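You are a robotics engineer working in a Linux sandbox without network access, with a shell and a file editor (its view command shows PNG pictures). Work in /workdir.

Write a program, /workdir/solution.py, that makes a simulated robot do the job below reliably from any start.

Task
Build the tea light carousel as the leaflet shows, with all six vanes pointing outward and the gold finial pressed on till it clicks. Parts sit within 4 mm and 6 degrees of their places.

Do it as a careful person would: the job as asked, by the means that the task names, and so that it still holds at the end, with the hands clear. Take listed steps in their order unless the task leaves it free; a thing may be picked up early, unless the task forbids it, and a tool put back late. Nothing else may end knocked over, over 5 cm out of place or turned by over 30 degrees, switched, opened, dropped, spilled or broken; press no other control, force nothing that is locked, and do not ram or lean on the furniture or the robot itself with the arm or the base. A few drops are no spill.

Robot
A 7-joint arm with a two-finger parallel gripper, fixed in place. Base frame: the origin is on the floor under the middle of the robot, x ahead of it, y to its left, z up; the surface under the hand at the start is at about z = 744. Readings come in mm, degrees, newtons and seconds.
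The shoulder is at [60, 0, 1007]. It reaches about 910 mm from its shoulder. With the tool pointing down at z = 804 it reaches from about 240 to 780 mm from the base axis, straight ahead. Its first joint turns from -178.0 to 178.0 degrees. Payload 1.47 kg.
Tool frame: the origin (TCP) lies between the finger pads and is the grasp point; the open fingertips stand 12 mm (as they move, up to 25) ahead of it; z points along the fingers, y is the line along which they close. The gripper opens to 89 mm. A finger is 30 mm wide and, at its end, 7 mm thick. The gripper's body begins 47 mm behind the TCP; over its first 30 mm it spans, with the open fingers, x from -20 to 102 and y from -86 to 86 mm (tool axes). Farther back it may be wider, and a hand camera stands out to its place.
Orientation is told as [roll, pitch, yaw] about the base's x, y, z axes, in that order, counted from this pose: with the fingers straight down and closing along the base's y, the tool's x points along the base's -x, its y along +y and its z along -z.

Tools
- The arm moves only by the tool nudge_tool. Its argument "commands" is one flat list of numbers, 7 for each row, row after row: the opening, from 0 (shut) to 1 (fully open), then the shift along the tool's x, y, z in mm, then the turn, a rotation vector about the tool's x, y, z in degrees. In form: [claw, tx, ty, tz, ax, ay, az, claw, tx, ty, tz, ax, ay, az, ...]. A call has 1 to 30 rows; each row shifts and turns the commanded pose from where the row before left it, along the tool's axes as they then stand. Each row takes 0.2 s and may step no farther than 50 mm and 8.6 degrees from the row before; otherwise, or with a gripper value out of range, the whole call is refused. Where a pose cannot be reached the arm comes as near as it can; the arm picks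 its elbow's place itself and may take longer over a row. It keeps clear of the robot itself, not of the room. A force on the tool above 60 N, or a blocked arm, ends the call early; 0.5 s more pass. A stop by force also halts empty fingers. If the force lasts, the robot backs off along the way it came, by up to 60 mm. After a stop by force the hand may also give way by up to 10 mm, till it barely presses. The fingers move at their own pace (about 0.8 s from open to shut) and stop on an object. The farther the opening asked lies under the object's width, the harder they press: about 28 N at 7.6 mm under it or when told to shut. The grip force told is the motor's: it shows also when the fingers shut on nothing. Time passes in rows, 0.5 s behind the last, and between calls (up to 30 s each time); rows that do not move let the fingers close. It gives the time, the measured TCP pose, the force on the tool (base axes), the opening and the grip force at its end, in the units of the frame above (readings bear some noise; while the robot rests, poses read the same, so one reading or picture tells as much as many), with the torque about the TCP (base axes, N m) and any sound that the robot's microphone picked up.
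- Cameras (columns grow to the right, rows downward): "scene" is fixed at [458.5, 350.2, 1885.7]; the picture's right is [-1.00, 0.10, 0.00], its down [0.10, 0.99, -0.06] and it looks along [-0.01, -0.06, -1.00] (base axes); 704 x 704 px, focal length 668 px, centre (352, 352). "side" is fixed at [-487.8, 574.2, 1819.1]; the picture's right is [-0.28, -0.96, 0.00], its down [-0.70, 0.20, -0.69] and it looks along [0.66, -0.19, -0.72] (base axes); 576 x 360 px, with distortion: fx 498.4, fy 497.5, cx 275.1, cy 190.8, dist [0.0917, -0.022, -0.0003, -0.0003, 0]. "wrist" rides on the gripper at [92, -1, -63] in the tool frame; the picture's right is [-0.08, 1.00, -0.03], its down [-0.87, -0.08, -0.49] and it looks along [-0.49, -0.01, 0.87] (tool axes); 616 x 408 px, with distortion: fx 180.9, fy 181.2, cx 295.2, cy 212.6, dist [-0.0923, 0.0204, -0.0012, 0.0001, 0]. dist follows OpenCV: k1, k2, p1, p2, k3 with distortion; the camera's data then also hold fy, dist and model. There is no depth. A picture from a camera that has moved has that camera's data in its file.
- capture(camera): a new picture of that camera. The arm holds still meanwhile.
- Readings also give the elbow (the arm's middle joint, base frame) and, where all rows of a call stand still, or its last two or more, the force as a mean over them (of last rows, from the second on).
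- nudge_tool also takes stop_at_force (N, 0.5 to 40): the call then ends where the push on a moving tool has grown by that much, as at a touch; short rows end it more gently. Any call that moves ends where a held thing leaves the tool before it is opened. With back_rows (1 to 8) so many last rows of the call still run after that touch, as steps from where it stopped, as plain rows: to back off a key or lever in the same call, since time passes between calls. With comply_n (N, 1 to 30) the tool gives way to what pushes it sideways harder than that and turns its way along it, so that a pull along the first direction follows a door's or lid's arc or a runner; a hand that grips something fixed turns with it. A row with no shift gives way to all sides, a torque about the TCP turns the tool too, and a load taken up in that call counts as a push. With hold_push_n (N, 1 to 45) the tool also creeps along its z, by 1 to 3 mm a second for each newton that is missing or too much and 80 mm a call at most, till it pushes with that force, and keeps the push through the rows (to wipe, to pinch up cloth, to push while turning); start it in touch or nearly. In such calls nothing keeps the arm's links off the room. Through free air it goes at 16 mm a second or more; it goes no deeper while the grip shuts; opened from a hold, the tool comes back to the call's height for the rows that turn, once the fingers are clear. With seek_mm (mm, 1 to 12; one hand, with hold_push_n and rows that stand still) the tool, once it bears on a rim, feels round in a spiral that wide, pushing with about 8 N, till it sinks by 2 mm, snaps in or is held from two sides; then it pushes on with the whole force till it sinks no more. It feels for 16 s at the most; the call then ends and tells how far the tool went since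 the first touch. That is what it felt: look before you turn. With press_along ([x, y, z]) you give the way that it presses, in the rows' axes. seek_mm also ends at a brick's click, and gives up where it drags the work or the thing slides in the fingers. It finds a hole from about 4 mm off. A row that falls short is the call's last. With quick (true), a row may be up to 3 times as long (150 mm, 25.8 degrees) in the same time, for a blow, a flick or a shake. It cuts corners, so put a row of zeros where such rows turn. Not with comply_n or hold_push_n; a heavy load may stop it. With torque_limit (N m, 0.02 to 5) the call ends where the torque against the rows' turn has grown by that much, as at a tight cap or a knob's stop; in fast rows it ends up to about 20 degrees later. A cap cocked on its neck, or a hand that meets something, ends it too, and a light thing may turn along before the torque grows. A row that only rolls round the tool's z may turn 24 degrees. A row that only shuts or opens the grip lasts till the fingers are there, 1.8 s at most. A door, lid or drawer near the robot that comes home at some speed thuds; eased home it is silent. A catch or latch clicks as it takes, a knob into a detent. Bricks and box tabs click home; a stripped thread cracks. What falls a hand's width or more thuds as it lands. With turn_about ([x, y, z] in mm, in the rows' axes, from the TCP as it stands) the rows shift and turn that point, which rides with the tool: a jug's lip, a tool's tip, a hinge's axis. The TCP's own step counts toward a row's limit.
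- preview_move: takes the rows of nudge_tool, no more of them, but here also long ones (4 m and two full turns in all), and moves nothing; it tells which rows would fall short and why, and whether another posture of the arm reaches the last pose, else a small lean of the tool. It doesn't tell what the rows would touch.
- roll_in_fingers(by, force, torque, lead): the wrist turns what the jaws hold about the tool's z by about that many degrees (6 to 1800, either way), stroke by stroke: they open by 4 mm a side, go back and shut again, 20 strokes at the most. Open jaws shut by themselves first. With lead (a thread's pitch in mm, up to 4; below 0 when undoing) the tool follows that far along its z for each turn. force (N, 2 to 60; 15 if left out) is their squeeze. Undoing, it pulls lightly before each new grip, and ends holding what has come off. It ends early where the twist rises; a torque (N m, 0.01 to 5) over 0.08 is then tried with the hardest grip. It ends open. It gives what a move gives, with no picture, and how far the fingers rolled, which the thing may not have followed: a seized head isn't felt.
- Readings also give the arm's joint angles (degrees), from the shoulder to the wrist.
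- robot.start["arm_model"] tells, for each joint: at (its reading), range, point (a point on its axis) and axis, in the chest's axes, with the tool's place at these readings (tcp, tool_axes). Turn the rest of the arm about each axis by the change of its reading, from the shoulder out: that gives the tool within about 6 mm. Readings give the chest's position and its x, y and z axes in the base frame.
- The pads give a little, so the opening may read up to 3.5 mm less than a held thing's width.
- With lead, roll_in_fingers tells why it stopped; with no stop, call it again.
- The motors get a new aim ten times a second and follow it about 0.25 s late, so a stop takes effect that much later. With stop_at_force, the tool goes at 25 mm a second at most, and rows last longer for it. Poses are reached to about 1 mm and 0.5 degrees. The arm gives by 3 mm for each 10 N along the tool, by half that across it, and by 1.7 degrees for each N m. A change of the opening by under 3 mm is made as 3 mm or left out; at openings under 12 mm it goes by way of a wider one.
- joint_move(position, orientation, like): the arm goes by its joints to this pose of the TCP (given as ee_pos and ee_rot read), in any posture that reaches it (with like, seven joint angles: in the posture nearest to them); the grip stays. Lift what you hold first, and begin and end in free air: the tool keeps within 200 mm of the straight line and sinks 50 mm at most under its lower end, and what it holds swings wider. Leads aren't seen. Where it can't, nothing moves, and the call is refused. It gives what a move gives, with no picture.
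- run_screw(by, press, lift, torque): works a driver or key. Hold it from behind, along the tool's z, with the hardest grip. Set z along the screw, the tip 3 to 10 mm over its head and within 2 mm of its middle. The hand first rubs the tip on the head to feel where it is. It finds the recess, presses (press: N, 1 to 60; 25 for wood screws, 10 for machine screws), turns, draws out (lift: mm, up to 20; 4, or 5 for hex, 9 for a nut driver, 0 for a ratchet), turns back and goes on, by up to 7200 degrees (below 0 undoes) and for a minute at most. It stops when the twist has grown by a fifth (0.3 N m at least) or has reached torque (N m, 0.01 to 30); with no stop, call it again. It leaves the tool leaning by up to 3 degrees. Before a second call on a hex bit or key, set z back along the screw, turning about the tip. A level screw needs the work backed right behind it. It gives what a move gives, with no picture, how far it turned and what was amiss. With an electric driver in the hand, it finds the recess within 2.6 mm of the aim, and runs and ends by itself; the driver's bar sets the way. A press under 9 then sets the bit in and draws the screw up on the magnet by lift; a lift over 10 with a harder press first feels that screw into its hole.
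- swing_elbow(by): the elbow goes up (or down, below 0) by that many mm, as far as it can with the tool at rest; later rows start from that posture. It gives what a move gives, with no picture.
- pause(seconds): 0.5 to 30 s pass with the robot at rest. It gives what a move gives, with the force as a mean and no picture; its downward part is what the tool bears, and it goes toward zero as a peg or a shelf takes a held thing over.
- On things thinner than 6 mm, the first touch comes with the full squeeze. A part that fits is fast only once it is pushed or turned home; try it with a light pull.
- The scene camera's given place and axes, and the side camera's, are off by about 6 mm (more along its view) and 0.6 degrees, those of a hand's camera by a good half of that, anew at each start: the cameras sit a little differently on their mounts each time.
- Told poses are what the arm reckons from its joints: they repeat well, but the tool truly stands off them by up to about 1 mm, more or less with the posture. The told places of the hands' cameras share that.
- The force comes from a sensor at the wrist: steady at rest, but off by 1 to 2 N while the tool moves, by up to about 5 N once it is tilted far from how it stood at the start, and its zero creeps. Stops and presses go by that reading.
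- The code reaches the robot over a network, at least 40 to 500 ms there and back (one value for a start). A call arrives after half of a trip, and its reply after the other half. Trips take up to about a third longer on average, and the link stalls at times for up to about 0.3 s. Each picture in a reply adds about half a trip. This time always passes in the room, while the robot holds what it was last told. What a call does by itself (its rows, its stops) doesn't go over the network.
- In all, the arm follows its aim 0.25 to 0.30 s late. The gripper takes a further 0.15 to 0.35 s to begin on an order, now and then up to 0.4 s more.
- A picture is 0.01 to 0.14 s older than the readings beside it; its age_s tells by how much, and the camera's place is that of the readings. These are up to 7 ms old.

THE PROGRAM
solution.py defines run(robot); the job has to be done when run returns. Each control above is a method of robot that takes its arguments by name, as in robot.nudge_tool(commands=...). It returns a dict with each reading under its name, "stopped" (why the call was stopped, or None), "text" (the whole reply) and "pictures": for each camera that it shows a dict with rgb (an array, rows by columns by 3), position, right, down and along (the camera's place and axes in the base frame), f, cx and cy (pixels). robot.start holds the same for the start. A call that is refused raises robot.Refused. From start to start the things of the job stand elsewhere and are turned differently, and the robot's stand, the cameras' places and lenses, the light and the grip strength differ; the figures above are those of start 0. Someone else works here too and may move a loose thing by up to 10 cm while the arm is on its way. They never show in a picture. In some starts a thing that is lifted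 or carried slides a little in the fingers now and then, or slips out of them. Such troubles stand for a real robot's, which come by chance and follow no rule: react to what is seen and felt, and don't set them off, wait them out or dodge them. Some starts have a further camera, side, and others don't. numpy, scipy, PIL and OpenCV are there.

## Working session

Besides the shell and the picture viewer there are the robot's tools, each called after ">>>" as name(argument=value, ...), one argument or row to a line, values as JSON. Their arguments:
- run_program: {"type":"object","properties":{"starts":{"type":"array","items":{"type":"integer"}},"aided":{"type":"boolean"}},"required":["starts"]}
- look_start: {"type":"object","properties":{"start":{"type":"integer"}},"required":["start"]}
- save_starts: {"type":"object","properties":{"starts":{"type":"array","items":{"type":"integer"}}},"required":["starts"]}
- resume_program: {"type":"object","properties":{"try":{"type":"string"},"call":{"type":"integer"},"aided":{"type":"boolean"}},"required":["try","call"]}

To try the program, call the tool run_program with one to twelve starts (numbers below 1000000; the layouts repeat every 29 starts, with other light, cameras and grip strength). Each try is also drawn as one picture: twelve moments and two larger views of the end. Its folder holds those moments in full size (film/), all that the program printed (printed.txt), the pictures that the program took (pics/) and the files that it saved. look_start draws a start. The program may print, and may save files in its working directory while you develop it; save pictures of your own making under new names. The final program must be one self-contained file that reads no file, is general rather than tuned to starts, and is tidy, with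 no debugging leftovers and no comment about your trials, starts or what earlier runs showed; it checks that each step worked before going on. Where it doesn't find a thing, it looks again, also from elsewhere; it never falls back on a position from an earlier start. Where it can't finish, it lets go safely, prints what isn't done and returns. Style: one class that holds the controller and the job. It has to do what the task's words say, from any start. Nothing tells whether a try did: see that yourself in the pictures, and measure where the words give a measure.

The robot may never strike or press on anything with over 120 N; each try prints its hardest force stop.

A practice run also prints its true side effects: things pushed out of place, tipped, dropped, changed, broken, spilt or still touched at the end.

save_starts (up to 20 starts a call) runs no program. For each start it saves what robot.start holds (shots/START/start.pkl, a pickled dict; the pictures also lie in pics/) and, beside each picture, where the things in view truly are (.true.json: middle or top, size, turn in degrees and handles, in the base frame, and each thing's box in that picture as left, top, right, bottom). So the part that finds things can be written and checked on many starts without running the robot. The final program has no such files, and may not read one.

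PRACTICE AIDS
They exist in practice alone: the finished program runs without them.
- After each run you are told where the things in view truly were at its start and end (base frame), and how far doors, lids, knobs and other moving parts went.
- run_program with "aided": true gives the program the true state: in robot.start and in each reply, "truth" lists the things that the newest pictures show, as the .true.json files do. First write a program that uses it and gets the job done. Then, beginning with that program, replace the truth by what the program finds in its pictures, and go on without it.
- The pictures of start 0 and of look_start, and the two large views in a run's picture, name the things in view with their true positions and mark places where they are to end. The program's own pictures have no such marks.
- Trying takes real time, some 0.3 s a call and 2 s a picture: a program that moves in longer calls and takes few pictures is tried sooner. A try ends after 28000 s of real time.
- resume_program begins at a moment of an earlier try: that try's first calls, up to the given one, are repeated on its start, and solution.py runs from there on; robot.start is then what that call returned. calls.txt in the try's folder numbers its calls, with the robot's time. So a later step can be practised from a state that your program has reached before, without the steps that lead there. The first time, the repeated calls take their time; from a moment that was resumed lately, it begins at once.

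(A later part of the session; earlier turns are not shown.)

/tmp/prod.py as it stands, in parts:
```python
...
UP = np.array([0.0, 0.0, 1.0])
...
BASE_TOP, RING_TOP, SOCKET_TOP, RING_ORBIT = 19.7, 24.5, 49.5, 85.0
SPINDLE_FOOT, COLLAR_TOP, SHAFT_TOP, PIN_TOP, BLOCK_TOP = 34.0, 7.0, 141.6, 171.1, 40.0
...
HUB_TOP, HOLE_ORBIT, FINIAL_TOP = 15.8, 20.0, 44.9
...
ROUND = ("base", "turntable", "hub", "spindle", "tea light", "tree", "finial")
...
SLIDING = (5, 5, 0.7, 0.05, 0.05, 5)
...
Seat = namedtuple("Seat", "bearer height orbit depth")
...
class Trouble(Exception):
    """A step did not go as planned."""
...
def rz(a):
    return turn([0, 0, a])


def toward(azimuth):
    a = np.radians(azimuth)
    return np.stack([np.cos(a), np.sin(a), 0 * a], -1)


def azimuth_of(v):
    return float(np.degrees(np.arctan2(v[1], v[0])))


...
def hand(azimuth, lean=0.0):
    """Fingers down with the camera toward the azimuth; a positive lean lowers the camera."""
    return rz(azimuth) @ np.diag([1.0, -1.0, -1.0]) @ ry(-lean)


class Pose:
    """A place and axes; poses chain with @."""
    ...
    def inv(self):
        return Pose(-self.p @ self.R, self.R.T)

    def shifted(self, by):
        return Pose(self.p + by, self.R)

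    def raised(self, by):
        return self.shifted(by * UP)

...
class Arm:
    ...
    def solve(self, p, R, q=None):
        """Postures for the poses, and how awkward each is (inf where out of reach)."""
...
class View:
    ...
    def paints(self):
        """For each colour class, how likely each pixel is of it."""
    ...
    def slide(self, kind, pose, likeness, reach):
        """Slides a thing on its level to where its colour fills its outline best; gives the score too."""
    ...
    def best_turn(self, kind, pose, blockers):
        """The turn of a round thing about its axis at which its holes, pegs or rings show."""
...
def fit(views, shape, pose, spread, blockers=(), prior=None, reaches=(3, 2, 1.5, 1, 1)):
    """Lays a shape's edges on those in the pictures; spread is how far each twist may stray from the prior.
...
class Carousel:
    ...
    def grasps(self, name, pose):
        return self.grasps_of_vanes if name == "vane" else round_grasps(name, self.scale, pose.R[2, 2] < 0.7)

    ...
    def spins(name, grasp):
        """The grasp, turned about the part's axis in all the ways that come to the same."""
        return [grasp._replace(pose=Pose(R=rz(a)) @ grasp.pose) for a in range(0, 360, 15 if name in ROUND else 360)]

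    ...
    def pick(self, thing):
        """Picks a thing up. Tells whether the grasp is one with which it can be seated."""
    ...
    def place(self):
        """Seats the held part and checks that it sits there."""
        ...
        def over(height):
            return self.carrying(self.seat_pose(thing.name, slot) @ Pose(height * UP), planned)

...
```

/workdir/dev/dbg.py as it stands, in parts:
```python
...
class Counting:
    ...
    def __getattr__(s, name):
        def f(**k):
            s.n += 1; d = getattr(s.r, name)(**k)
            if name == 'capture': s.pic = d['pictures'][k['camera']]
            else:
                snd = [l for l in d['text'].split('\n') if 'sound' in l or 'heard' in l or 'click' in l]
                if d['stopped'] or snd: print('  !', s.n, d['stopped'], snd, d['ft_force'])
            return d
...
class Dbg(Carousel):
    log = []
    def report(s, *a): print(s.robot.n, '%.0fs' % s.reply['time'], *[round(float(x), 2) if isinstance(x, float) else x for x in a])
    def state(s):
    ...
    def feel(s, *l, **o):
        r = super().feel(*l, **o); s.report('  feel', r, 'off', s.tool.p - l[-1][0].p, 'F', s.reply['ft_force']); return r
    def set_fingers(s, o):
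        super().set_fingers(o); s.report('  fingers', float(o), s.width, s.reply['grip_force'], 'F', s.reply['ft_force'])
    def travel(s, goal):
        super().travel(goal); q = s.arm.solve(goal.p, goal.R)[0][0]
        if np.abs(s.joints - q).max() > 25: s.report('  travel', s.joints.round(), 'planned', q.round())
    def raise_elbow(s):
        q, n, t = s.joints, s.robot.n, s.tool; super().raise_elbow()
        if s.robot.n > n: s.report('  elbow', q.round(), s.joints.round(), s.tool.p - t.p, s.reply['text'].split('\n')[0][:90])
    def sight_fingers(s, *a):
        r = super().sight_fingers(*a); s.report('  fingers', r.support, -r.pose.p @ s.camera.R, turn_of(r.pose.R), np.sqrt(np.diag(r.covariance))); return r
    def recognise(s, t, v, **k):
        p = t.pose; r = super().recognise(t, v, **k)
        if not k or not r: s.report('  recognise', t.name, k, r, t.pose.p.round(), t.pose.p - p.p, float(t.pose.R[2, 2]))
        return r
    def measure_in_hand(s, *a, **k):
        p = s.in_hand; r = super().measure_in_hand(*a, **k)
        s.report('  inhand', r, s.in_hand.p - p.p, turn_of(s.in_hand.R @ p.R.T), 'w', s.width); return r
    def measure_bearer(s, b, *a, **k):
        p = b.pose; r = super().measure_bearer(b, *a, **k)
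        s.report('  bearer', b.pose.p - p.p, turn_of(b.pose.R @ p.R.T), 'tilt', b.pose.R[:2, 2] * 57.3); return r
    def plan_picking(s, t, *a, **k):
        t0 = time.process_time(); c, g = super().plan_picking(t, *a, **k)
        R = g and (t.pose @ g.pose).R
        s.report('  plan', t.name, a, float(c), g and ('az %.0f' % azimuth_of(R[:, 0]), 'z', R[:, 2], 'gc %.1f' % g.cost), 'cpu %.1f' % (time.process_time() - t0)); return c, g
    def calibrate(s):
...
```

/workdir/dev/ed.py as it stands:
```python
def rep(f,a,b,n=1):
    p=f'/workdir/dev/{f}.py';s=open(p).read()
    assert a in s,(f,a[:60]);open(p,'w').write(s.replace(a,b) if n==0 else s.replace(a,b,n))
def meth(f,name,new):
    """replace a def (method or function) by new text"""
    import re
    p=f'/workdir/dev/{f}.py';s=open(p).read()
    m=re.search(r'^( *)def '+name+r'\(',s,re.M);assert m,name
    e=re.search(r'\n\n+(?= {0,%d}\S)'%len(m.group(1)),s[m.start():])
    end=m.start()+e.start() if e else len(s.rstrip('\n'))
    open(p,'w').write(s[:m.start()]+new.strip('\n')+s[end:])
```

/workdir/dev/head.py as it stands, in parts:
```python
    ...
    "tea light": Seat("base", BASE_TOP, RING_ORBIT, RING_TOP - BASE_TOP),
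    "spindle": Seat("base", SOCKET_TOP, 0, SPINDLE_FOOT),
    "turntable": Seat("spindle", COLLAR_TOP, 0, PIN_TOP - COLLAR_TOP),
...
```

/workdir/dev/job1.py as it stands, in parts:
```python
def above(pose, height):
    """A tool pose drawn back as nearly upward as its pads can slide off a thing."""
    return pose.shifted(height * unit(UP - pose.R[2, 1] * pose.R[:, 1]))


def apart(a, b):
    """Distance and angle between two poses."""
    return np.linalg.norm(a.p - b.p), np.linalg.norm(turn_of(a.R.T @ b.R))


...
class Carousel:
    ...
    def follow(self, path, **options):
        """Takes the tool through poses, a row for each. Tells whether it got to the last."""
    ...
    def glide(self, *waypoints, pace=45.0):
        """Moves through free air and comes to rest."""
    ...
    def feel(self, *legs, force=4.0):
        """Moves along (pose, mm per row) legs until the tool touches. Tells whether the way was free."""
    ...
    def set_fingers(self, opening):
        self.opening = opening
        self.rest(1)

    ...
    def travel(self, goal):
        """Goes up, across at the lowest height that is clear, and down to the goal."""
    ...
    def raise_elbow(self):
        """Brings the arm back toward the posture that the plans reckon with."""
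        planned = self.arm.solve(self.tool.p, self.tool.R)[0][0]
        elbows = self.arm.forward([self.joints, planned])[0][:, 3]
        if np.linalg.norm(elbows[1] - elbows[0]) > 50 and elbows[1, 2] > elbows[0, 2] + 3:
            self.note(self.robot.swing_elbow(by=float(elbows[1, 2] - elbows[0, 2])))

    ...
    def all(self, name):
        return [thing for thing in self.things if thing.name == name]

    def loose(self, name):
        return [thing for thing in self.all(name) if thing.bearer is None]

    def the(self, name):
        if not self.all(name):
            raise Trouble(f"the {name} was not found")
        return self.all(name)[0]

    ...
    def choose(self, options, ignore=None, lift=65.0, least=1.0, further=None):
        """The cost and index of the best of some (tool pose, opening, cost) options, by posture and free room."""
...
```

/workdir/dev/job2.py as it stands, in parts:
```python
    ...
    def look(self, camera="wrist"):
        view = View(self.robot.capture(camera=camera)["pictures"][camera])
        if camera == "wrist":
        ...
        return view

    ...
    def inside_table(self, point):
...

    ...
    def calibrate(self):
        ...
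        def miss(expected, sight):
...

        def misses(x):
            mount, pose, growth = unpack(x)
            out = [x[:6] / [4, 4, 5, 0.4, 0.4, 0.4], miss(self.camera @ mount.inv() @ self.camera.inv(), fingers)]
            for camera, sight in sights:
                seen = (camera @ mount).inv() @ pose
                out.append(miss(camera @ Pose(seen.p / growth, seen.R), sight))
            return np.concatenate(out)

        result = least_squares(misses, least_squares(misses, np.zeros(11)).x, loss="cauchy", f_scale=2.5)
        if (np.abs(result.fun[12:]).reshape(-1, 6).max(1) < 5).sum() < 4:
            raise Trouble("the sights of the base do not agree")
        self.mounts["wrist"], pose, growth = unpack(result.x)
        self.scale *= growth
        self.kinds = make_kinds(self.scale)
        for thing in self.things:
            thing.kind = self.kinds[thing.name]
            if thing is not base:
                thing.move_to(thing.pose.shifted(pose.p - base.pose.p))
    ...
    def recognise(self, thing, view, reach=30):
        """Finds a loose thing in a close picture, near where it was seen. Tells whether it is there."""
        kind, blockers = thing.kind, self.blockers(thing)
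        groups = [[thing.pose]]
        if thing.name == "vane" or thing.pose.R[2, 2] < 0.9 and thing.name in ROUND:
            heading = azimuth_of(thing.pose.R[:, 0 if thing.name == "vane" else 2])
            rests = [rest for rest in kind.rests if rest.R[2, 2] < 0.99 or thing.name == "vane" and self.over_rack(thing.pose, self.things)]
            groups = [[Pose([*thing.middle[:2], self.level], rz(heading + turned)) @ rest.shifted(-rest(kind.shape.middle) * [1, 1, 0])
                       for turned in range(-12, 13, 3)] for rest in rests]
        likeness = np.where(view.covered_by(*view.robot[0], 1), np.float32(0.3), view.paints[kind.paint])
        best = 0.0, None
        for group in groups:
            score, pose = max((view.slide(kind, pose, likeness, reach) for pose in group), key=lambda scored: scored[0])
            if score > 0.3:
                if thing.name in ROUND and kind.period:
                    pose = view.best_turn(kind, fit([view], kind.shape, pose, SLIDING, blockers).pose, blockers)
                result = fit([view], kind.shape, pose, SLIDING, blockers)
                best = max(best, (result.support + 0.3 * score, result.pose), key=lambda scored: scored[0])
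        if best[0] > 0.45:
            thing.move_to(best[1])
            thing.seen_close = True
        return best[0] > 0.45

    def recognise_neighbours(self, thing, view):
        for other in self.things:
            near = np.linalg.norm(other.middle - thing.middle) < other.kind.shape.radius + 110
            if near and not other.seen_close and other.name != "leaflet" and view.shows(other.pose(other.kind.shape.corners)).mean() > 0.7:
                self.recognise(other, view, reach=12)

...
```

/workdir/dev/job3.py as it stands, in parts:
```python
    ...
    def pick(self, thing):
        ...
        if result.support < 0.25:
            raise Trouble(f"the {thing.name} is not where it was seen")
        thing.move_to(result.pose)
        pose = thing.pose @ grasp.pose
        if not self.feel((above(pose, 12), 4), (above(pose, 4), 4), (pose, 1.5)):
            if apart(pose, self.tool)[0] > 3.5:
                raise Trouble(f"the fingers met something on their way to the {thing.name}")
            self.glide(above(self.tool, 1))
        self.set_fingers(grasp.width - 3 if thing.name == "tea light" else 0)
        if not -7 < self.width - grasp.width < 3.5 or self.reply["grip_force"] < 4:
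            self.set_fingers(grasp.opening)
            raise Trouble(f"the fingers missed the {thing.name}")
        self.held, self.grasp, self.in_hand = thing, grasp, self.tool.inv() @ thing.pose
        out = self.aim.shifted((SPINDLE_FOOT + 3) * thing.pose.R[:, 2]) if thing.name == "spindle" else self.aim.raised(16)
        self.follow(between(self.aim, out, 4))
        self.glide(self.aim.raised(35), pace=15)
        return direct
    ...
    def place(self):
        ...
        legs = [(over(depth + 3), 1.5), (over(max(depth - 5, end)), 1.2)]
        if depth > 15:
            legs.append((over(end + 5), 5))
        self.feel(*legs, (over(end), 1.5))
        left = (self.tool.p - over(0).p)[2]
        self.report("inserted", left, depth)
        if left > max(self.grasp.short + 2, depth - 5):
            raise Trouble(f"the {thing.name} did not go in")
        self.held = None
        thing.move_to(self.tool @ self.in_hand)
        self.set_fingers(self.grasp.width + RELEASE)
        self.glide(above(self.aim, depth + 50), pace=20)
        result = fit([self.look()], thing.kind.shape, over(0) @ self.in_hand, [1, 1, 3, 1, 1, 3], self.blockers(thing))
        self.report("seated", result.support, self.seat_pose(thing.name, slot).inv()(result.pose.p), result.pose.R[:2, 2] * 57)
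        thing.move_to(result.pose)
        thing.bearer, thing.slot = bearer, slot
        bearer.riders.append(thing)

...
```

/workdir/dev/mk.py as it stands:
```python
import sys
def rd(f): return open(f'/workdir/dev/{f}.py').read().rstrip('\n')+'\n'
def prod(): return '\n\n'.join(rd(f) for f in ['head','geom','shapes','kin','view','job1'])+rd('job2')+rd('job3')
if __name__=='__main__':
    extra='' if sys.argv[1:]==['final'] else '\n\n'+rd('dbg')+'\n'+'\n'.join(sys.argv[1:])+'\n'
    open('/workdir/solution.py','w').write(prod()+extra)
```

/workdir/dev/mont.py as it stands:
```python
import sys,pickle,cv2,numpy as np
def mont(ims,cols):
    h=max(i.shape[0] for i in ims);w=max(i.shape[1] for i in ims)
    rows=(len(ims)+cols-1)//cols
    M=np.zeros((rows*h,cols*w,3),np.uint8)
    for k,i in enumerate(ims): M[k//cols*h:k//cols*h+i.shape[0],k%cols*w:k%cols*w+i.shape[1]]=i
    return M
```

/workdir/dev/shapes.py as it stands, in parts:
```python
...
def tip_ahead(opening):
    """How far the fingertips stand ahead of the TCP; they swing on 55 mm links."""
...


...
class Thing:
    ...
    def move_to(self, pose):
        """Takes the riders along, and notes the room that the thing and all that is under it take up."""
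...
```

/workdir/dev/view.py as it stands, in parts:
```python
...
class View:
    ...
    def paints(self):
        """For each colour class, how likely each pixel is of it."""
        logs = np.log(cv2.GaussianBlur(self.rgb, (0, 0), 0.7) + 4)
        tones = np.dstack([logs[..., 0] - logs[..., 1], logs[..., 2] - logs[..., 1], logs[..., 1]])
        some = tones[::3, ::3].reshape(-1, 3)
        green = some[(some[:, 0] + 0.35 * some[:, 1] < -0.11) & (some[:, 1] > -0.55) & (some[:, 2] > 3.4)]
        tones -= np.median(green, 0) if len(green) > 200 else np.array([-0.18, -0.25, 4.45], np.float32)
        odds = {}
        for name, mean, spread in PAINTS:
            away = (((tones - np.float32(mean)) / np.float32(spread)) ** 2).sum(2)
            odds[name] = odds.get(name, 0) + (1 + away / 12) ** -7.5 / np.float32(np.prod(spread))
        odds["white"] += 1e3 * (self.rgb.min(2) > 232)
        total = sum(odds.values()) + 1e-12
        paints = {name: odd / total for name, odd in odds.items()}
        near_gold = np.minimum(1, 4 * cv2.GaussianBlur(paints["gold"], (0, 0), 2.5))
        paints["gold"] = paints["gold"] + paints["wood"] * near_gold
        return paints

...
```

```bash
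cd /workdir; dev/p | cut -c1-190
```

```text
/workdir/runs/007_start4
3 9s   elbow [-11. -46. -19. 130. -13.  94.  18.] [-21. -44. -13. 131.  -9.  92.  12.] [ 0.  -0.1 -0.3] time: 9.2
8 18s   sight 0.66 [594.23 298.63 731.34] [-0.22  0.03 -4.49]
10 24s   travel [ 12.  30.  25.  76. -23.  76.  84.] planned [30. 28. -2. 76. -9. 73. 76.]
11 24s   sight 0.78 [594.89 297.51 733.12] [-0.23 -0.14 -4.47]
13 29s   travel [ 10.  52.  32.  59. -21.  82.  32.] planned [27. 48.  1. 60.  3. 79. 22.]
14 29s   sight 0.79 [594.54 297.98 731.23] [ 0.12 -0.38 -4.5 ]
16 33s   elbow [-15.  19.  45. 119. -29.  24.  20.] [ -8.  17.  39. 120. -24.  23.  16.] [ 0.   0.1 -0.2] time: 33.4
17 35s   travel [ -9.  17.  39. 120. -24.  23.  16.] planned [ 29.  13.   0. 121.   1.  21.  -1.]
18 35s   sight 0.66 [595.24 298.1  731.71] [ 0.04 -0.14 -4.58]
20 40s   elbow [ -1.  38.  49.  69. -21.  74. -37.] [ 15.  32.  23.  69.  -3.  72. -46.] [0.4 0.5 0.5] time: 39.9
22 41s   sight 0.77 [595.48 300.12 733.42] [ 0.72  0.08 -4.55]
25 46s   sight 0.71 [594.74 298.5  730.73] [ 0.38  0.14 -4.5 ]
27 51s   elbow [   5.   37.   35.   83.  -18.   70. -128.] [  15.   34.   21.   83.   -8.   68. -134.] [ 0.4 -0.7 -1. ] time: 51.0
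29 52s   sight 0.82 [594.74 298.99 731.66] [ 0.18  0.16 -4.55]
29 52s   fingers 0.3 [-0.12  2.67 -0.71] [-0.31  0.38 -0.25] [0.07 0.05 0.04 0.07 0.16 0.12]
33 63s calibrated 0.98 731.14 [594.61 298.39 731.14] -4.59 [-0.09 -0.81 -2.58 -0.23 -0.08  0.03] [ 6.63  5.33 11.21 -0.    0.1   0.29]
37 69s ===== tea light
37 69s   plan tea light (True,) 3.73 ('az -45', 'z', array([-0., -0., -1.]), 'gc 0.0') cpu 1.3
39 76s   travel [ -4. -10.  53. 150.  13.  37.  83.] planned [ 48.  -6.  -0. 150.  -0.  36.  93.]
40 76s   recognise tea light {} True [302. 268. 731.] [-0.78  0.14  0.32] 1.0
40 76s   plan tea light (True,) 3.69 ('az -46', 'z', array([-0.,  0., -1.]), 'gc 0.0') cpu 1.2
43 82s   feel True off [ 0.16 -0.36 -0.06] F [-0.1, -0.3, 0.0]
44 83s   fingers 34.17 36.8 6.6 F [-0.2, -0.3, 0.2]
47 86s   inhand False [-0.1   0.43  0.23] [-0.42 -0.11 -0.  ] w 36.8
49 91s   elbow [ -5.  31.  44. 108. -27.  52.  42.] [ 10.  25.  26. 109. -14.  48.  33.] [-0.2  0.1 -0.1] time: 90.8
50 92s   travel [ 10.  25.  26. 109. -14.  48.  33.] planned [ 34.  23.   0. 109.   0.  47.  24.]
51 92s   inhand True [-0.52 -0.09  4.32] [ 0.39 -0.25 -0.52] w 36.8
51 92s   bearer [-0.79 -0.22 -0.28] [ 0.03 -0.01  0.05] tilt [-0.01 -0.03]
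53 94s   inhand False [ 0.12 -0.02 -0.12] [-0.07 -0.11 -0.04] w 36.8
53 94s   bearer [-0.11 -0.06 -0.25] [ 0.01 -0.02 -0.03] tilt [-0.03 -0.04]
55 95s   inhand False [ 0.14 -0.07 -0.16] [ 0.06 -0.04 -0.04] w 36.8
55 95s   bearer [ 0.02 -0.01 -0.12] [ 0.01 -0.01  0.01] tilt [-0.04 -0.05]
56 98s   feel True off [ 0.48 -0.16  1.18] F [-0.1, -0.3, 2.2]
56 98s inserted 0.18 4.71
57 100s   fingers 43.17 43.2 0.0 F [0.1, -0.3, 0.0]
Traceback (most recent call last):
  File "solution.py", line 1321, in place
    result = fit([self.look()], thing.kind.shape, over(0) @ self.in_hand, [1, 1, 3, 1, 1, 3], self.blockers(thing))
                                                  ~~~~^^^
  File "solution.py", line 1297, in over
    return self.carrying(self.seat_pose(thing.name, slot) @ Pose(height * UP), planned)
           ~~~~~~~~~~~~~^^^^^^^^^^^^^^^^^^^^^^^^^^^^^^^^^^^^^^^^^^^^^^^^^^^^^^^^^^^^^^^
  File "solution.py", line 1282, in carrying
    if self.held.name in ROUND:
       ^^^^^^^^^^^^^^
AttributeError: 'NoneType' object has no attribute 'name'
cpu 14.36076704
```

```bash
cd /workdir; python3 - <<'E'
exec(open('/workdir/dev/ed.py').read())
rep('job2',''', miss(self.camera @ mount.inv() @ self.camera.inv(), fingers)]''',']')
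rep('job2','result.fun[12:]','result.fun[6:]')
rep('job1','by=float(elbows[1, 2] - elbows[0, 2])','by=150')
rep('job3','''        self.held = None
        thing.move_to(self.tool @ self.in_hand)
''','''        thing.move_to(over(0) @ self.in_hand)
        self.held = None
''')
rep('job3','thing.kind.shape, over(0) @ self.in_hand, [1','thing.kind.shape, thing.pose, [1')
rep('dbg',"round(float(x), 2)","round(float(x), 3 if abs(x - 0.96) < 0.05 else 2)")
rep('dbg',"if np.abs(s.joints - q).max() > 25:","if np.abs(s.joints - q)[3:].max() > 25:")
E
python3 dev/mk.py
```

```text
(no output)
```

>>> run_program(
  starts=[4],
)

```text
start 4: the program ran to its end; ended at 200 s after 129 calls; force stops 0; side effects: the hand isn't clear of carousel spindle; picture: runs/008_start4/film.png
truly, at the start (base frame, mm): carousel base middle [595.0, 297.0, 755.0], turned -50.0 degrees; tea light middle [708.0, 19.0, 738.0], turned 155.0 degrees; tea light middle [301.0, 267.0, 738.0], turned 11.0 degrees; tea light middle [781.0, -103.0, 738.0], turned 23.0 degrees; tea light middle [371.0, 223.0, 738.0], turned 124.0 degrees; carousel spindle middle [642.0, 141.0, 837.0], turned -31.0 degrees; turntable middle [270.0, 366.0, 744.0], turned -26.0 degrees; fir tree middle [778.0, 188.0, 759.0], turned 85.0 degrees; fir tree middle [494.0, -21.0, 759.0], turned -60.0 degrees; fir tree middle [584.0, -18.0, 759.0], turned -98.0 degrees; fir tree middle [416.0, 75.0, 759.0], turned -173.0 degrees; vane hub middle [434.0, 263.0, 738.0], turned 150.0 degrees; wooden vane middle [408.0, 635.0, 737.0], turned 75.0 degrees; wooden vane middle [124.0, 578.0, 738.0], turned -70.0 degrees; wooden vane middle [272.0, 753.0, 737.0], turned 73.0 degrees; wooden vane middle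 [238.0, 503.0, 737.0], turned 31.0 degrees
truly, at the end (base frame, mm): carousel base middle [595.0, 297.0, 755.0], turned -50.0 degrees; tea light middle [602.0, 381.0, 758.0], turned 90.0 degrees; tea light middle [512.0, 304.0, 758.0], turned 67.0 degrees; tea light middle [678.0, 291.0, 758.0], turned 53.0 degrees; tea light middle [588.0, 214.0, 758.0], turned -169.0 degrees; carousel spindle middle [642.0, 141.0, 837.0], turned -31.0 degrees; turntable middle [270.0, 366.0, 744.0], turned -26.0 degrees; fir tree middle [778.0, 188.0, 759.0], turned 85.0 degrees; fir tree middle [494.0, -21.0, 759.0], turned -60.0 degrees; fir tree middle [584.0, -18.0, 759.0], turned -98.0 degrees; fir tree middle [416.0, 75.0, 759.0], turned -173.0 degrees; vane hub middle [434.0, 263.0, 738.0], turned 150.0 degrees; wooden vane middle [408.0, 635.0, 737.0], turned 75.0 degrees; wooden vane middle [124.0, 578.0, 738.0], turned -70.0 degrees; wooden vane middle [272.0, 753.0, 737.0], turned 73.0 degrees; wooden vane middle [238.0, 503.0, 737.0], turned 31.0 degrees
```

```bash
cd /workdir; dev/p | grep -v sight | cut -c1-170
```

```text
/workdir/runs/008_start4
3 9s   elbow [-11. -46. -19. 131. -13.  93.  17.] [-17. -44. -16. 131. -11.  92.  14.] [-0.2 -0.3  0.2] time: 9.2
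16 33s   elbow [-10.  17.  40. 120. -24.  23.  17.] [ 13.  14.  16. 121.  -8.  21.   5.] [ 0.2 -0.1  0.5] time: 33.4
26 50s   elbow [   2.   39.   39.   82.  -21.   71. -127.] [   6.   37.   33.   82.  -16.   70. -129.] [ 0.1 -0.1 -0.1] time: 49.8
28 51s   fingers 0.3 [-0.2   2.84 -0.6 ] [-0.16  0.26 -0.21] [0.08 0.04 0.04 0.07 0.18 0.13]
32 62s calibrated 0.989 730.75 [594.61 298.28 730.75] -4.56 [-0.25 -0.94 -4.57 -0.24 -0.05  0.01] [ 6.3   5.93  0.71 -0.    0.1   0.28]
36 69s ===== tea light
36 69s   plan tea light (True,) 3.74 ('az -45', 'z', array([-0., -0., -1.]), 'gc 0.0') cpu 1.3
38 76s   elbow [-24. -21.  74. 149.  32.  42.  69.] [ -5. -11.  55. 150.  15.  38.  82.] [ 0.3 -0.1  0.2] time: 76.2
40 77s   recognise tea light {} True [302. 268. 731.] [1.03 0.74 0.35] 1.0
40 77s   plan tea light (True,) 3.69 ('az -46', 'z', array([-0.,  0., -1.]), 'gc 0.0') cpu 1.3
43 83s   feel True off [-0.39  0.23  0.28] F [-0.1, -0.2, -0.1]
44 84s   fingers 34.47 36.8 4.3 F [0.0, -0.2, 0.0]
47 87s   inhand False [-0.08  0.45  0.19] [-0.47 -0.14  0.  ] w 36.8
49 92s   elbow [ -6.  30.  44. 109. -26.  51.  41.] [ 23.  23.  12. 110.  -6.  47.  27.] [0.  0.  0.1] time: 92.4
51 94s   inhand True [ 0.08 -0.3   4.77] [ 0.6   0.24 -0.67] w 36.8
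51 94s   bearer [ 0.22 -0.01  0.27] [0.05 0.   0.04] tilt [ 0.   -0.05]
53 95s   inhand False [ 0.09  0.04 -0.08] [-0.16 -0.   -0.04] w 36.8
53 95s   bearer [-0.07 -0.05 -0.11] [ 0.02 -0.02 -0.02] tilt [-0.02 -0.06]
55 97s   inhand False [ 0.13 -0.07 -0.14] [ 0.09  0.05 -0.01] w 36.8
55 97s   bearer [ 0.02 -0.02 -0.01] [ 0.01 -0.03 -0.  ] tilt [-0.05 -0.08]
56 100s   feel True off [ 0.59 -0.11  1.7 ] F [-0.4, -0.4, 2.3]
56 100s inserted 0.7 4.75
57 101s   fingers 43.47 43.6 0.0 F [0.2, -0.2, 0.1]
59 103s seated 0.8 [-0.12  0.04 -0.1 ] [0.91 0.17]
60 104s ===== tea light
60 104s   plan tea light (True,) 3.69 ('az 17', 'z', array([-0.,  0., -1.]), 'gc 0.0') cpu 1.1
63 109s   recognise tea light {} True [371. 223. 731.] [ 0.15  0.06 -0.05] 1.0
63 109s   plan tea light (True,) 3.68 ('az 17', 'z', array([-0.,  0., -1.]), 'gc 0.0') cpu 1.1
66 114s   feel True off [ 0.03 -0.05  0.4 ] F [0.0, -0.3, 0.1]
67 115s   fingers 34.47 37.2 5.6 F [0.1, -0.3, 0.2]
70 118s   inhand False [-0.22  0.02  0.04] [-0.12 -0.3   0.04] w 37.2
73 123s   inhand False [-0.32  0.04  0.27] [-0.05 -0.32 -0.  ] w 37.2
73 123s   bearer [-0.06  0.43  0.18] [ 0.03 -0.02 -0.04] tilt [-0.07 -0.1 ]
75 125s   inhand False [-0.07 -0.01  0.09] [0.   0.01 0.05] w 37.2
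75 125s   bearer [ 0.04  0.   -0.16] [-0.   -0.01  0.03] tilt [-0.08 -0.1 ]
77 127s   inhand False [-0.07 -0.03 -0.  ] [ 0.09 -0.27 -0.04] w 37.2
77 127s   bearer [-0.    0.02 -0.06] [ 0.02 -0.04 -0.  ] tilt [-0.12 -0.12]
78 130s   feel True off [0.01 0.32 1.59] F [-0.1, -1.2, 2.5]
78 130s inserted 0.59 4.75
79 131s   fingers 43.47 43.6 0.0 F [0.0, -0.4, 0.1]
81 133s seated 0.74 [-0.87  0.06  1.43] [-0.07  0.37]
82 134s ===== tea light
82 134s   plan tea light (True,) 3.81 ('az 75', 'z', array([ 0., -0., -1.]), 'gc 0.0') cpu 0.9
85 140s   recognise tea light {} True [708.  20. 731.] [0.84 0.66 0.52] 1.0
85 140s   plan tea light (True,) 3.72 ('az 76', 'z', array([ 0., -0., -1.]), 'gc 0.0') cpu 0.9
88 145s   feel True off [ 0.16  0.21 -0.2 ] F [0.0, -0.4, 0.0]
89 146s   fingers 34.47 36.8 4.4 F [0.1, -0.5, 0.0]
92 149s   inhand True [-1.42  0.01  0.51] [ 0.03 -0.59  0.29] w 36.8
95 155s   inhand False [-0.05  0.07 -0.05] [-0.02 -0.05  0.  ] w 36.8
95 155s   bearer [-0.19 -0.78 -0.31] [-0.04  0.04  0.02] tilt [-0.08 -0.08]
97 157s   inhand False [ 0.09 -0.08 -0.09] [ 0.03 -0.21  0.  ] w 36.8
97 157s   bearer [-0.16 -0.02  0.03] [-0.01  0.01  0.01] tilt [-0.07 -0.07]
99 159s   inhand False [ 0.04 -0.02 -0.03] [-0.01  0.03  0.02] w 36.8
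99 159s   bearer [ 0.11 -0.07  0.01] [-0.01  0.01 -0.  ] tilt [-0.05 -0.06]
100 162s   feel True off [0.11 0.1  1.23] F [0.1, -0.5, 1.9]
100 162s inserted 0.23 4.75
101 163s   fingers 43.47 43.2 0.0 F [0.0, -0.3, -0.2]
103 165s seated 0.79 [ 0.55 -0.69  0.73] [0.22 0.29]
104 166s ===== tea light
104 166s   plan tea light (True,) 4.14 ('az 0', 'z', array([ 0.17,  0.  , -0.98]), 'gc 0.2') cpu 0.4
107 171s   recognise tea light {} True [ 781. -102.  731.] [0.88 0.03 0.5 ] 1.0
107 171s   plan tea light (True,) 4.04 ('az 0', 'z', array([ 0.17,  0.  , -0.98]), 'gc 0.2') cpu 0.5
110 176s   feel True off [-0.47  0.24  0.42] F [0.0, -0.5, -0.1]
111 177s   fingers 34.47 37.2 6.2 F [0.0, -0.4, 0.0]
114 180s   inhand False [-0.31 -0.23 -0.05] [0.41 0.37 0.09] w 37.2
117 185s   inhand False [-0.15  0.12  0.85] [-0.53  0.73 -0.05] w 37.2
117 185s   bearer [0.03 0.38 0.01] [-0.02 -0.02 -0.05] tilt [-0.07 -0.04]
119 187s   inhand False [-0.04  0.05  0.12] [-0.41  0.22 -0.07] w 37.2
119 187s   bearer [-0.1  -0.19  0.09] [-0.01 -0.01 -0.02] tilt [-0.08 -0.03]
121 189s   inhand False [ 0.24  0.01 -0.14] [0.11 0.12 0.02] w 37.2
121 189s   bearer [-0.02  0.02 -0.05] [-0.02 -0.01  0.  ] tilt [-0.08 -0.01]
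122 192s   feel True off [0.77 0.52 2.26] F [-0.6, -0.7, 2.9]
122 192s inserted 1.26 4.75
123 193s   fingers 43.47 43.6 0.0 F [-0.2, -0.5, -0.1]
125 195s seated 0.78 [0.5  0.87 1.16] [0.61 0.5 ]
126 196s ===== spindle
126 196s   plan spindle (True,) 0.29 ('az 18', 'z', array([ 0.,  0., -1.]), 'gc 0.0') cpu 0.2
129 200s   recognise spindle {} False [641. 140. 770.] [0. 0. 0.] 1.0
Traceback (most recent call last):
  File "solution.py", line 1418, in build_in
    return super().build_in(name)
           ~~~~~~~~~~~~~~~~^^^^^^
  File "solution.py", line 1329, in build_in
    if not self.pick(thing):
           ~~~~~~~~~^^^^^^^
  File "solution.py", line 1257, in pick
    raise Trouble(f"the {thing.name} is not where it was seen")
<run_path>.Trouble: the spindle is not where it was seen
cpu 24.615975534
```

```bash
cd /workdir; cat >> dev/tl.py <<'E'
COL=dict(table=(40,70,40),green=(0,255,0),red=(0,0,255),wood=(255,128,0),brown=(128,0,128),gold=(0,255,255),white=(255,255,255),grey=(90,90,90))
def lab(v): return np.array(list(COL.values()),np.uint8)[np.dstack([v.paints[k] for k in COL]).argmax(2)]
E
dev/x "
show(8,[129],size=408,what='spindle',mm=110);j,v=Run(8).at(129);t=j.the('spindle')
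print(fit([v],t.kind.shape,t.pose,SLIDING,j.blockers(t)).support)
cv2.imwrite('v/a.png',np.hstack([cv2.imread('v/a.png'),lab(v)]))"
```

```text
0.7286556681370012
```

View /workdir/v/a.png

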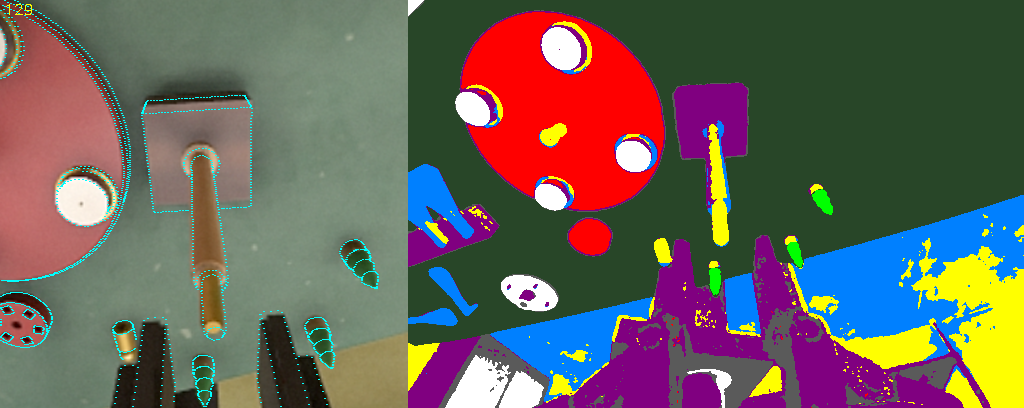

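```bash
cd /workdir; python3 - <<'E'
exec(open('/workdir/dev/ed.py').read())
rep('view','''        paints["gold"] = paints["gold"] + paints["wood"] * near_gold
''','''        paints["gold"], paints["wood"] = paints["gold"] + paints["wood"] * near_gold, paints["wood"] + 0.7 * paints["gold"]
''')
s=open('/workdir/dev/job2.py').read();a=s.index("        best = 0.0, None\n        for group");b=s.index("    def recognise_neighbours")
s=s[:a]+'''        starts = [max((view.slide(kind, pose, likeness, reach) for pose in group), key=lambda scored: scored[0])[1]
                  for group in groups]
        best = 0.0, None
        for pose in starts + [thing.pose]:
            if thing.name in ROUND and kind.period:
                pose = view.best_turn(kind, fit([view], kind.shape, pose, SLIDING, blockers).pose, blockers)
            result = fit([view], kind.shape, pose, SLIDING, blockers)
            score = result.support + 0.3 * view.slide(kind, result.pose, likeness, 0)[0]
            best = max(best, (score, result.pose), key=lambda scored: scored[0])
        if best[0] > 0.5:
            thing.move_to(best[1])
            thing.seen_close = True
        self.score = best[0]
        return best[0] > 0.5

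'''+s[b:]
open('/workdir/dev/job2.py','w').write(s)
rep('job3','grasp.width - 3 if','grasp.width - 4.5 if')
rep('dbg',"t.name, k, r, t.pose.p.round()","t.name, k, r, float(s.score), t.pose.p.round()")
rep('dbg',"if s.robot.n > n: s.report('  elbow', q.round(), s.joints.round(), s.tool.p - t.p, s.reply['text'].split('\\n')[0][:90])","pass")
rep('dbg',"""s.report('  plan', t.name, a, float(c), g and ('az %.0f' % azimuth_of(R[:, 0]), 'z', R[:, 2], 'gc %.1f' % g.cost), 'cpu %.1f' % (time.process_time() - t0))""","""s.report('  plan', *a, float(c), *(('az %.0f' % azimuth_of(R[:, 0]), 'z', R[:, 2], 'gc %.1f' % g.cost) if g else ()), 'cpu %.1f' % (time.process_time() - t0))""")
E
cat > dev/rs <<'E'
#!/bin/bash
d=$(ls -d /workdir/runs/$1* | tail -1); n=$2; shift; shift; python3 /workdir/dev/mk.py "STATE='$d/state$n.pkl'" "$@"
E
chmod +x dev/rs; dev/rs 008 126; sed -n 124,128p runs/008_start4/calls.txt | cut -c1-100
```

```text
124 194.6 s nudge_tool
125 194.7 s capture
126 195.5 s nudge_tool
127 198.6 s nudge_tool
128 200.1 s nudge_tool
```

>>> resume_program(
  try="008_start4",
  call=126,
)

```text
start 4: the program ran to its end; ended at 409 s after 124 calls; force stops 0; side effects: carousel tree0 is still touched; picture: runs/009_start4/film.png
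truly, at the start (base frame, mm): carousel base middle [595.0, 297.0, 755.0], turned -50.0 degrees; tea light middle [708.0, 19.0, 738.0], turned 155.0 degrees; tea light middle [301.0, 267.0, 738.0], turned 11.0 degrees; tea light middle [781.0, -103.0, 738.0], turned 23.0 degrees; tea light middle [371.0, 223.0, 738.0], turned 124.0 degrees; carousel spindle middle [642.0, 141.0, 837.0], turned -31.0 degrees; turntable middle [270.0, 366.0, 744.0], turned -26.0 degrees; fir tree middle [778.0, 188.0, 759.0], turned 85.0 degrees; fir tree middle [494.0, -21.0, 759.0], turned -60.0 degrees; fir tree middle [584.0, -18.0, 759.0], turned -98.0 degrees; fir tree middle [416.0, 75.0, 759.0], turned -173.0 degrees; vane hub middle [434.0, 263.0, 738.0], turned 150.0 degrees; wooden vane middle [408.0, 635.0, 737.0], turned 75.0 degrees; wooden vane middle [124.0, 578.0, 738.0], turned -70.0 degrees; wooden vane middle [272.0, 753.0, 737.0], turned 73.0 degrees; wooden vane middle [238.0, 503.0, 737.0], turned 31.0 degrees
truly, at the end (base frame, mm): carousel base middle [595.0, 297.0, 755.0], turned -50.0 degrees; tea light middle [602.0, 381.0, 758.0], turned 90.0 degrees; tea light middle [512.0, 304.0, 758.0], turned 67.0 degrees; tea light middle [678.0, 291.0, 758.0], turned 53.0 degrees; tea light middle [588.0, 214.0, 758.0], turned -169.0 degrees; carousel spindle middle [593.0, 297.0, 851.0], turned -39.0 degrees; turntable middle [594.0, 298.0, 803.0], turned 116.0 degrees; fir tree middle [779.0, 187.0, 810.0], turned 85.0 degrees; fir tree middle [608.0, 267.0, 824.0], turned 145.0 degrees; fir tree middle [563.0, 282.0, 824.0], turned 153.0 degrees; fir tree middle [579.0, 329.0, 824.0], turned -105.0 degrees; vane hub middle [434.0, 263.0, 738.0], turned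 150.0 degrees; wooden vane middle [408.0, 635.0, 737.0], turned 75.0 degrees; wooden vane middle [124.0, 578.0, 738.0], turned -70.0 degrees; wooden vane middle [272.0, 753.0, 737.0], turned 73.0 degrees; wooden vane middle [238.0, 503.0, 737.0], turned 31.0 degrees
```

```bash
cd /workdir; dev/p | grep -v sight | cut -c1-170
```

```text
/workdir/runs/009_start4
127 196s ===== spindle
127 196s   plan True 0.29 az 18 z [ 0.  0. -1.] gc 0.0 cpu 0.2
130 201s   recognise spindle {} True 0.935 [643. 142. 770.] [ 2.    1.51 -0.14] 1.0
130 201s   plan True 0.26 az 18 z [-0.  0. -1.] gc 0.0 cpu 0.1
133 205s   feel True off [-0.06  0.25 -0.24] F [-0.2, -0.5, 0.0]
134 207s   fingers 0.0 13.6 28.0 F [-0.1, -0.5, 0.1]
137 211s   inhand False [-0.23  0.34 -0.46] [-0.23 -0.38 -0.01] w 13.6
140 214s   inhand False [-0.07 -0.04 -0.13] [-0.01 -0.08 -0.02] w 13.6
140 214s   bearer [ 0.12  0.6  -0.23] [ 0.03 -0.01  0.  ] tilt [-0.09 -0.03]
142 216s   inhand False [ 0.08 -0.01 -0.14] [ 0.02 -0.09 -0.01] w 13.6
142 216s   bearer [-0.08 -0.12  0.37] [0.   0.01 0.01] tilt [-0.08 -0.04]
144 218s   inhand False [ 0.04  0.   -0.03] [-0.02 -0.01 -0.02] w 13.6
144 218s   bearer [-0.03 -0.1   0.06] [-0.    0.   -0.01] tilt [-0.08 -0.03]
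  ! 145 stopped in row 18: the force on the tool changed by as much as was asked; the commanded pose now lies on the row's line, as far along as the tool got [] [-0.2, -0
145 223s   feel False off [ 0.33 -0.04  5.47] F [-0.2, -0.5, 0.4]
145 223s inserted 4.47 33.61
146 224s   fingers 19.84 19.6 0.0 F [-0.2, -0.4, -0.1]
148 226s seated 0.7 [-0.05  0.05  1.37] [-0.2 -0.1]
149 227s ===== turntable
149 227s   plan True 3.02 az -11 z [-0.63  0.12 -0.77] gc 0.8 cpu 0.3
152 232s   recognise turntable {} True 0.996 [270. 366. 730.] [-0.03  0.2  -0.88] 1.0
152 232s   plan True 2.99 az -11 z [-0.63  0.12 -0.77] gc 0.8 cpu 0.3
155 237s   feel True off [0.35 0.11 0.83] F [-0.2, -0.5, 0.0]
156 238s   fingers 0.0 24.8 27.7 F [-0.1, -0.4, 0.1]
159 242s   inhand False [-1.09  0.32 -0.68] [-0.19 -0.14  0.02] w 24.8
162 250s   inhand False [-0.05  0.01  0.06] [ 0.12 -0.07  0.08] w 24.8
162 250s   bearer [-0.5   0.61  0.49] [-0.07  0.26  0.  ] tilt [ 0.06 -0.03]
164 252s   inhand False [-0.    0.01  0.01] [0.01 0.05 0.03] w 24.8
164 252s   bearer [-0.21  0.46  0.43] [0.16 0.06 0.  ] tilt [ 0.11 -0.19]
166 253s   inhand False [-0.03 -0.01  0.03] [-0.03 -0.01 -0.06] w 24.8
166 253s   bearer [ 0.3  -0.51  0.81] [-0.09 -0.03  0.  ] tilt [ 0.08 -0.1 ]
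168 263s   feel True off [0.25 0.11 0.9 ] F [-0.4, -1.9, 3.3]
168 263s inserted -0.1 162.23
169 265s   fingers 31.7 32.0 0.0 F [-0.2, -0.2, 0.6]
171 268s seated 0.76 [0.08 0.09 0.36] [-0.13  0.05]
172 269s ===== tree
172 269s   plan True 5.73 az 45 z [-0.31 -0.31 -0.9 ] gc 0.3 cpu 2.6
175 277s   recognise tree {} True 0.992 [417.  76. 731.] [1.56 1.32 0.18] 1.0
175 277s   plan True 5.31 az 47 z [-0.3  -0.32 -0.9 ] gc 0.3 cpu 2.6
178 284s   feel True off [-0.27 -0.2  -1.07] F [-0.1, -0.4, 0.0]
179 285s   fingers 0.0 21.6 27.8 F [-0.1, -0.4, 0.3]
182 288s   inhand False [-0.17 -0.1  -0.06] [-0.17  0.37  0.01] w 21.6
185 295s   inhand False [-0.16 -0.08  0.28] [ 0.13  0.64 -0.09] w 21.6
185 295s   bearer [ 0.03 -0.31 -0.15] [0.04 0.04 0.29] tilt [-0.09  0.01]
187 296s   inhand False [-0.01  0.11 -0.01] [-0.16  0.01  0.02] w 21.6
187 296s   bearer [ 0.16 -0.1  -0.27] [ 0.05 -0.04 -0.07] tilt [-0.13 -0.04]
189 298s   inhand False [-0.07 -0.06  0.06] [ 0.05  0.05 -0.06] w 21.6
189 298s   bearer [ 0.07 -0.15 -0.16] [-0.04 -0.03  0.01] tilt [-0.16  0.  ]
190 302s   feel True off [0.02 0.32 0.48] F [-0.3, -0.3, 0.3]
190 302s inserted -0.52 8.6
191 303s   fingers 27.65 27.6 0.1 F [-0.4, -0.5, 0.0]
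193 304s seated 0.72 [ 0.09 -0.93 -0.33] [-0.32 -0.03]
194 305s ===== tree
194 305s   plan True 5.57 az 91 z [ 0.01 -0.44 -0.9 ] gc 0.3 cpu 2.3
197 314s   recognise tree {} True 0.966 [494. -20. 731.] [-0.5   0.06 -0.06] 1.0
197 314s   plan True 5.53 az 90 z [-0.   -0.44 -0.9 ] gc 0.3 cpu 2.2
200 320s   feel True off [ 0.15 -0.29  0.04] F [-0.3, -0.4, 0.0]
201 321s   fingers 0.0 21.6 28.3 F [-0.4, -0.4, 0.2]
204 324s   inhand True [-0.78  0.29  1.1 ] [-0.52  0.51 -0.51] w 21.6
208 334s   inhand False [-0.07  0.04  0.05] [ 0.02  0.19 -0.03] w 21.6
208 334s   bearer [ 0.36 -0.17  0.68] [-0.68 -0.1  -0.58] tilt [-0.26  0.68]
210 336s   inhand False [ 0.13  0.   -0.06] [-0.04  0.12  0.01] w 21.6
210 336s   bearer [-0.19  0.28 -0.4 ] [0.12 0.04 0.07] tilt [-0.22  0.57]
212 338s   inhand False [ 0.   -0.06 -0.01] [ 0.13 -0.11 -0.07] w 21.6
212 338s   bearer [-0.01 -0.13  0.1 ] [-0.02 -0.    0.01] tilt [-0.22  0.58]
213 341s   feel True off [0.26 0.34 0.69] F [-0.3, -0.7, 0.3]
213 341s inserted -0.31 8.6
214 342s   fingers 27.65 27.6 0.0 F [-0.4, -0.4, -0.1]
216 344s seated 0.7 [-0.48  0.04 -0.71] [-0.41  0.51]
217 345s ===== tree
217 345s   plan True 7.17 az -61 z [-0.21  0.38 -0.9 ] gc 0.3 cpu 1.7
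220 352s   recognise tree {} True 0.988 [584. -18. 731.] [ 0.04 -1.23  0.14] 1.0
220 352s   plan True 7.05 az -62 z [-0.21  0.39 -0.9 ] gc 0.3 cpu 1.6
223 358s   feel True off [ 0.5   0.25 -0.47] F [-0.4, -0.4, 0.0]
224 359s   fingers 0.0 21.6 28.2 F [-0.5, -0.3, 0.0]
227 362s   inhand False [ 0.17 -0.35  0.12] [-0.14  0.8   0.11] w 21.6
231 375s   inhand False [0.1  0.09 0.07] [-0.09  0.47  0.06] w 21.6
231 375s   bearer [-0.53 -0.18  0.33] [0.67 0.13 0.13] tilt [-0.09 -0.08]
233 377s   inhand False [ 0.02 -0.03 -0.03] [0.06 0.06 0.03] w 21.6
233 377s   bearer [ 0.01  0.1  -0.1 ] [ 0.14 -0.1   0.01] tilt [-0.19 -0.22]
235 378s   inhand False [ 0.05 -0.07 -0.01] [ 0.12  0.1  -0.05] w 21.6
235 378s   bearer [ 0.1   0.04 -0.11] [-0.01 -0.03  0.04] tilt [-0.22 -0.21]
236 382s   feel True off [ 0.21 -0.42  0.87] F [-0.6, -0.3, -0.1]
236 382s inserted -0.13 8.6
237 383s   fingers 27.65 27.6 0.0 F [-0.5, -0.2, -0.3]
239 385s seated 0.7 [-0.16  0.65 -0.52] [-0.37 -0.16]
240 386s ===== tree
240 386s   plan True inf cpu 0.8
240 386s   plan False 3.09 az -120 z [ 0.15  0.27 -0.95] gc 0.2 cpu 0.2
244 400s   recognise tree {} True 0.91 [778. 188. 731.] [ 0.09 -0.7   0.17] 1.0
244 400s   plan True inf cpu 0.8
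244 400s   plan False 2.76 az -119 z [ 0.15  0.27 -0.95] gc 0.2 cpu 0.2
247 405s   feel True off [-0.03  0.05  0.11] F [-0.5, -0.2, -0.1]
248 406s   fingers 0.0 21.6 28.0 F [-0.5, -0.2, -0.2]
Traceback (most recent call last):
  File "solution.py", line 1434, in run
    while j.free_slots(name): j.build_in(name)
                              ~~~~~~~~~~^^^^^^
  File "solution.py", line 1420, in build_in
    return super().build_in(name)
           ~~~~~~~~~~~~~~~~^^^^^^
  File "solution.py", line 1332, in build_in
    raise Trouble("relay")
<run_path>.Trouble: relay
cpu 24.637089685
```

```bash
cd /workdir; python3 - <<'E'
exec(open('/workdir/dev/ed.py').read())
rep('head','Seat("base", SOCKET_TOP, 0, SPINDLE_FOOT)','Seat("base", BASE_TOP + SPINDLE_FOOT, 0, SOCKET_TOP - BASE_TOP)')
meth('job3','build_in','''
    def free_spots(self, radius):
        """Some roomy places on the table, in easy reach."""
        scored = []
        for azimuth, distance in product(range(-110, 111, 4), range(340, 601, 30)):
            spot = (self.arm.shoulder + distance * toward(azimuth)) * [1, 1, 0] + self.level * UP
            room = min(self.inside_table(spot) - 20, *(thing.distance(spot[None], np.zeros(1), radius + 70)
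                                                       for thing in self.things if thing is not self.held))
            if room > radius + 12:
                scored.append((abs(distance - 480) / 6 + np.linalg.norm(spot - self.tool.p) / 25 - room, spot))
        spots = []
        for _, spot in sorted(scored, key=lambda each: each[0]):
            if all(np.linalg.norm(spot - other) > 60 for other in spots):
                spots.append(spot)
        return spots[:5]

    def put_down(self):
        """Lays the held part on a free spot, turned so that it is easy to pick up firmly."""
        thing, kind = self.held, self.held.kind
        rests = kind.rests[1:] if thing.name == "spindle" else [rest for rest in kind.rests if rest.p[2] < 25]
        rest = max(rests, key=lambda each: each.R[2] @ thing.pose.R[2])
        firm = min((grasp for grasp in self.grasps(thing.name, rest) if grasp.firm), key=lambda grasp: grasp.cost)
        firm = min(self.spins(thing.name, firm), key=lambda grasp: (rest @ grasp.pose).R[2, 2])
        targets = [Pose(spot, rz(yaw)) @ rest.shifted(-rest(kind.shape.middle) * [1, 1, 0])
                   for spot in self.free_spots(kind.shape.radius) for yaw in range(0, 360, 15)]
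        if not targets:
            raise Trouble(f"there is no room to put the {thing.name} down")
        later = self.arm.solve([(target @ firm.pose).p for target in targets], [target.R @ firm.pose.R for target in targets])[1]
        poses = [target @ self.in_hand.inv() for target in targets]
        index = self.choose([(pose.raised(3), self.grasp.opening, 2 * awkward + number / 100)
                             for number, (pose, awkward) in enumerate(zip(poses, later))])[1]
        if index is None:
            raise Trouble(f"there is no room to put the {thing.name} down")
        pose = poses[index]
        self.travel(pose.raised(65))
        self.feel((pose.raised(8), 5), (pose, 1.5), force=3)
        thing.move_to(targets[index])
        self.held = None
        self.set_fingers(self.grasp.opening)
        self.glide(above(self.aim, 65), pace=15)

    def press_finial(self):
        """Presses the finial's ball with the shut fingertips until it clicks."""
        finial = self.the("finial")
        ball = finial.pose([0, 0, (FINIAL_TOP - 9.65) * self.scale])
        poses = [Pose(ball, hand(azimuth, lean)) @ Pose(-(tip_ahead(0) + 9.65 * self.scale) * UP)
                 for azimuth in range(0, 360, 15) for lean in (0, 8, -8)]
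        index = self.choose([(pose, 0, apart(pose, self.tool)[1] / 200 + 200 * (1 + pose.R[2, 2])) for pose in poses], finial)[1]
        self.opening = 0
        self.travel(poses[index].raised(35))
        self.look()
        self.feel((poses[index].raised(5), 5), (poses[index].raised(-6), 1.2), force=3)
        for force in (8, 16, 24, 32, 39, 45):
            z = self.tool.p
            self.follow([self.aim] * 6, hold_push_n=force, press_along=(-UP @ self.aim.R).tolist())
            self.aim = self.tool
            self.report("press", force, self.tool.p - z, self.reply["ft_force"], self.reply.get("sound"))
            if "click" in self.reply["text"]:
                print(self.reply["text"])
                break
        self.glide(self.aim.raised(45), pace=15)
        self.look()

    def build_in(self, name):
        thing = min(self.loose(name), key=lambda each: np.linalg.norm(each.middle - self.arm.shoulder))
        if not self.pick(thing):
            return self.put_down()
        self.place()
        if name == "finial":
            self.press_finial()
''')
rep('dbg',"print('  !', s.n, d['stopped'], snd","print('  !', s.n, (d['stopped'] or '').replace('the force on the tool changed by as much as was asked', 'touch').split('; the commanded')[0], snd")
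rep('dbg',"        s.report('  inhand', r,","        if r or apart(p, s.in_hand)[0] > 0.5 or apart(p, s.in_hand)[1] > 1: s.report('  inhand', r,")
rep('dbg',"'w', s.width); return r","'w', s.width)\n        return r")
rep('dbg',"        s.report('  bearer',","        if apart(p, b.pose)[0] > 0.7 or apart(p, b.pose)[1] > 1: s.report('  bearer',")
rep('dbg',"* 57.3); return r","* 57.3)\n        return r")
E
dev/rs 009 240; tail -3 runs/009_start4/calls.txt
```

```text
248 406.4 s nudge_tool
249 407.8 s nudge_tool
250 409.4 s nudge_tool
```

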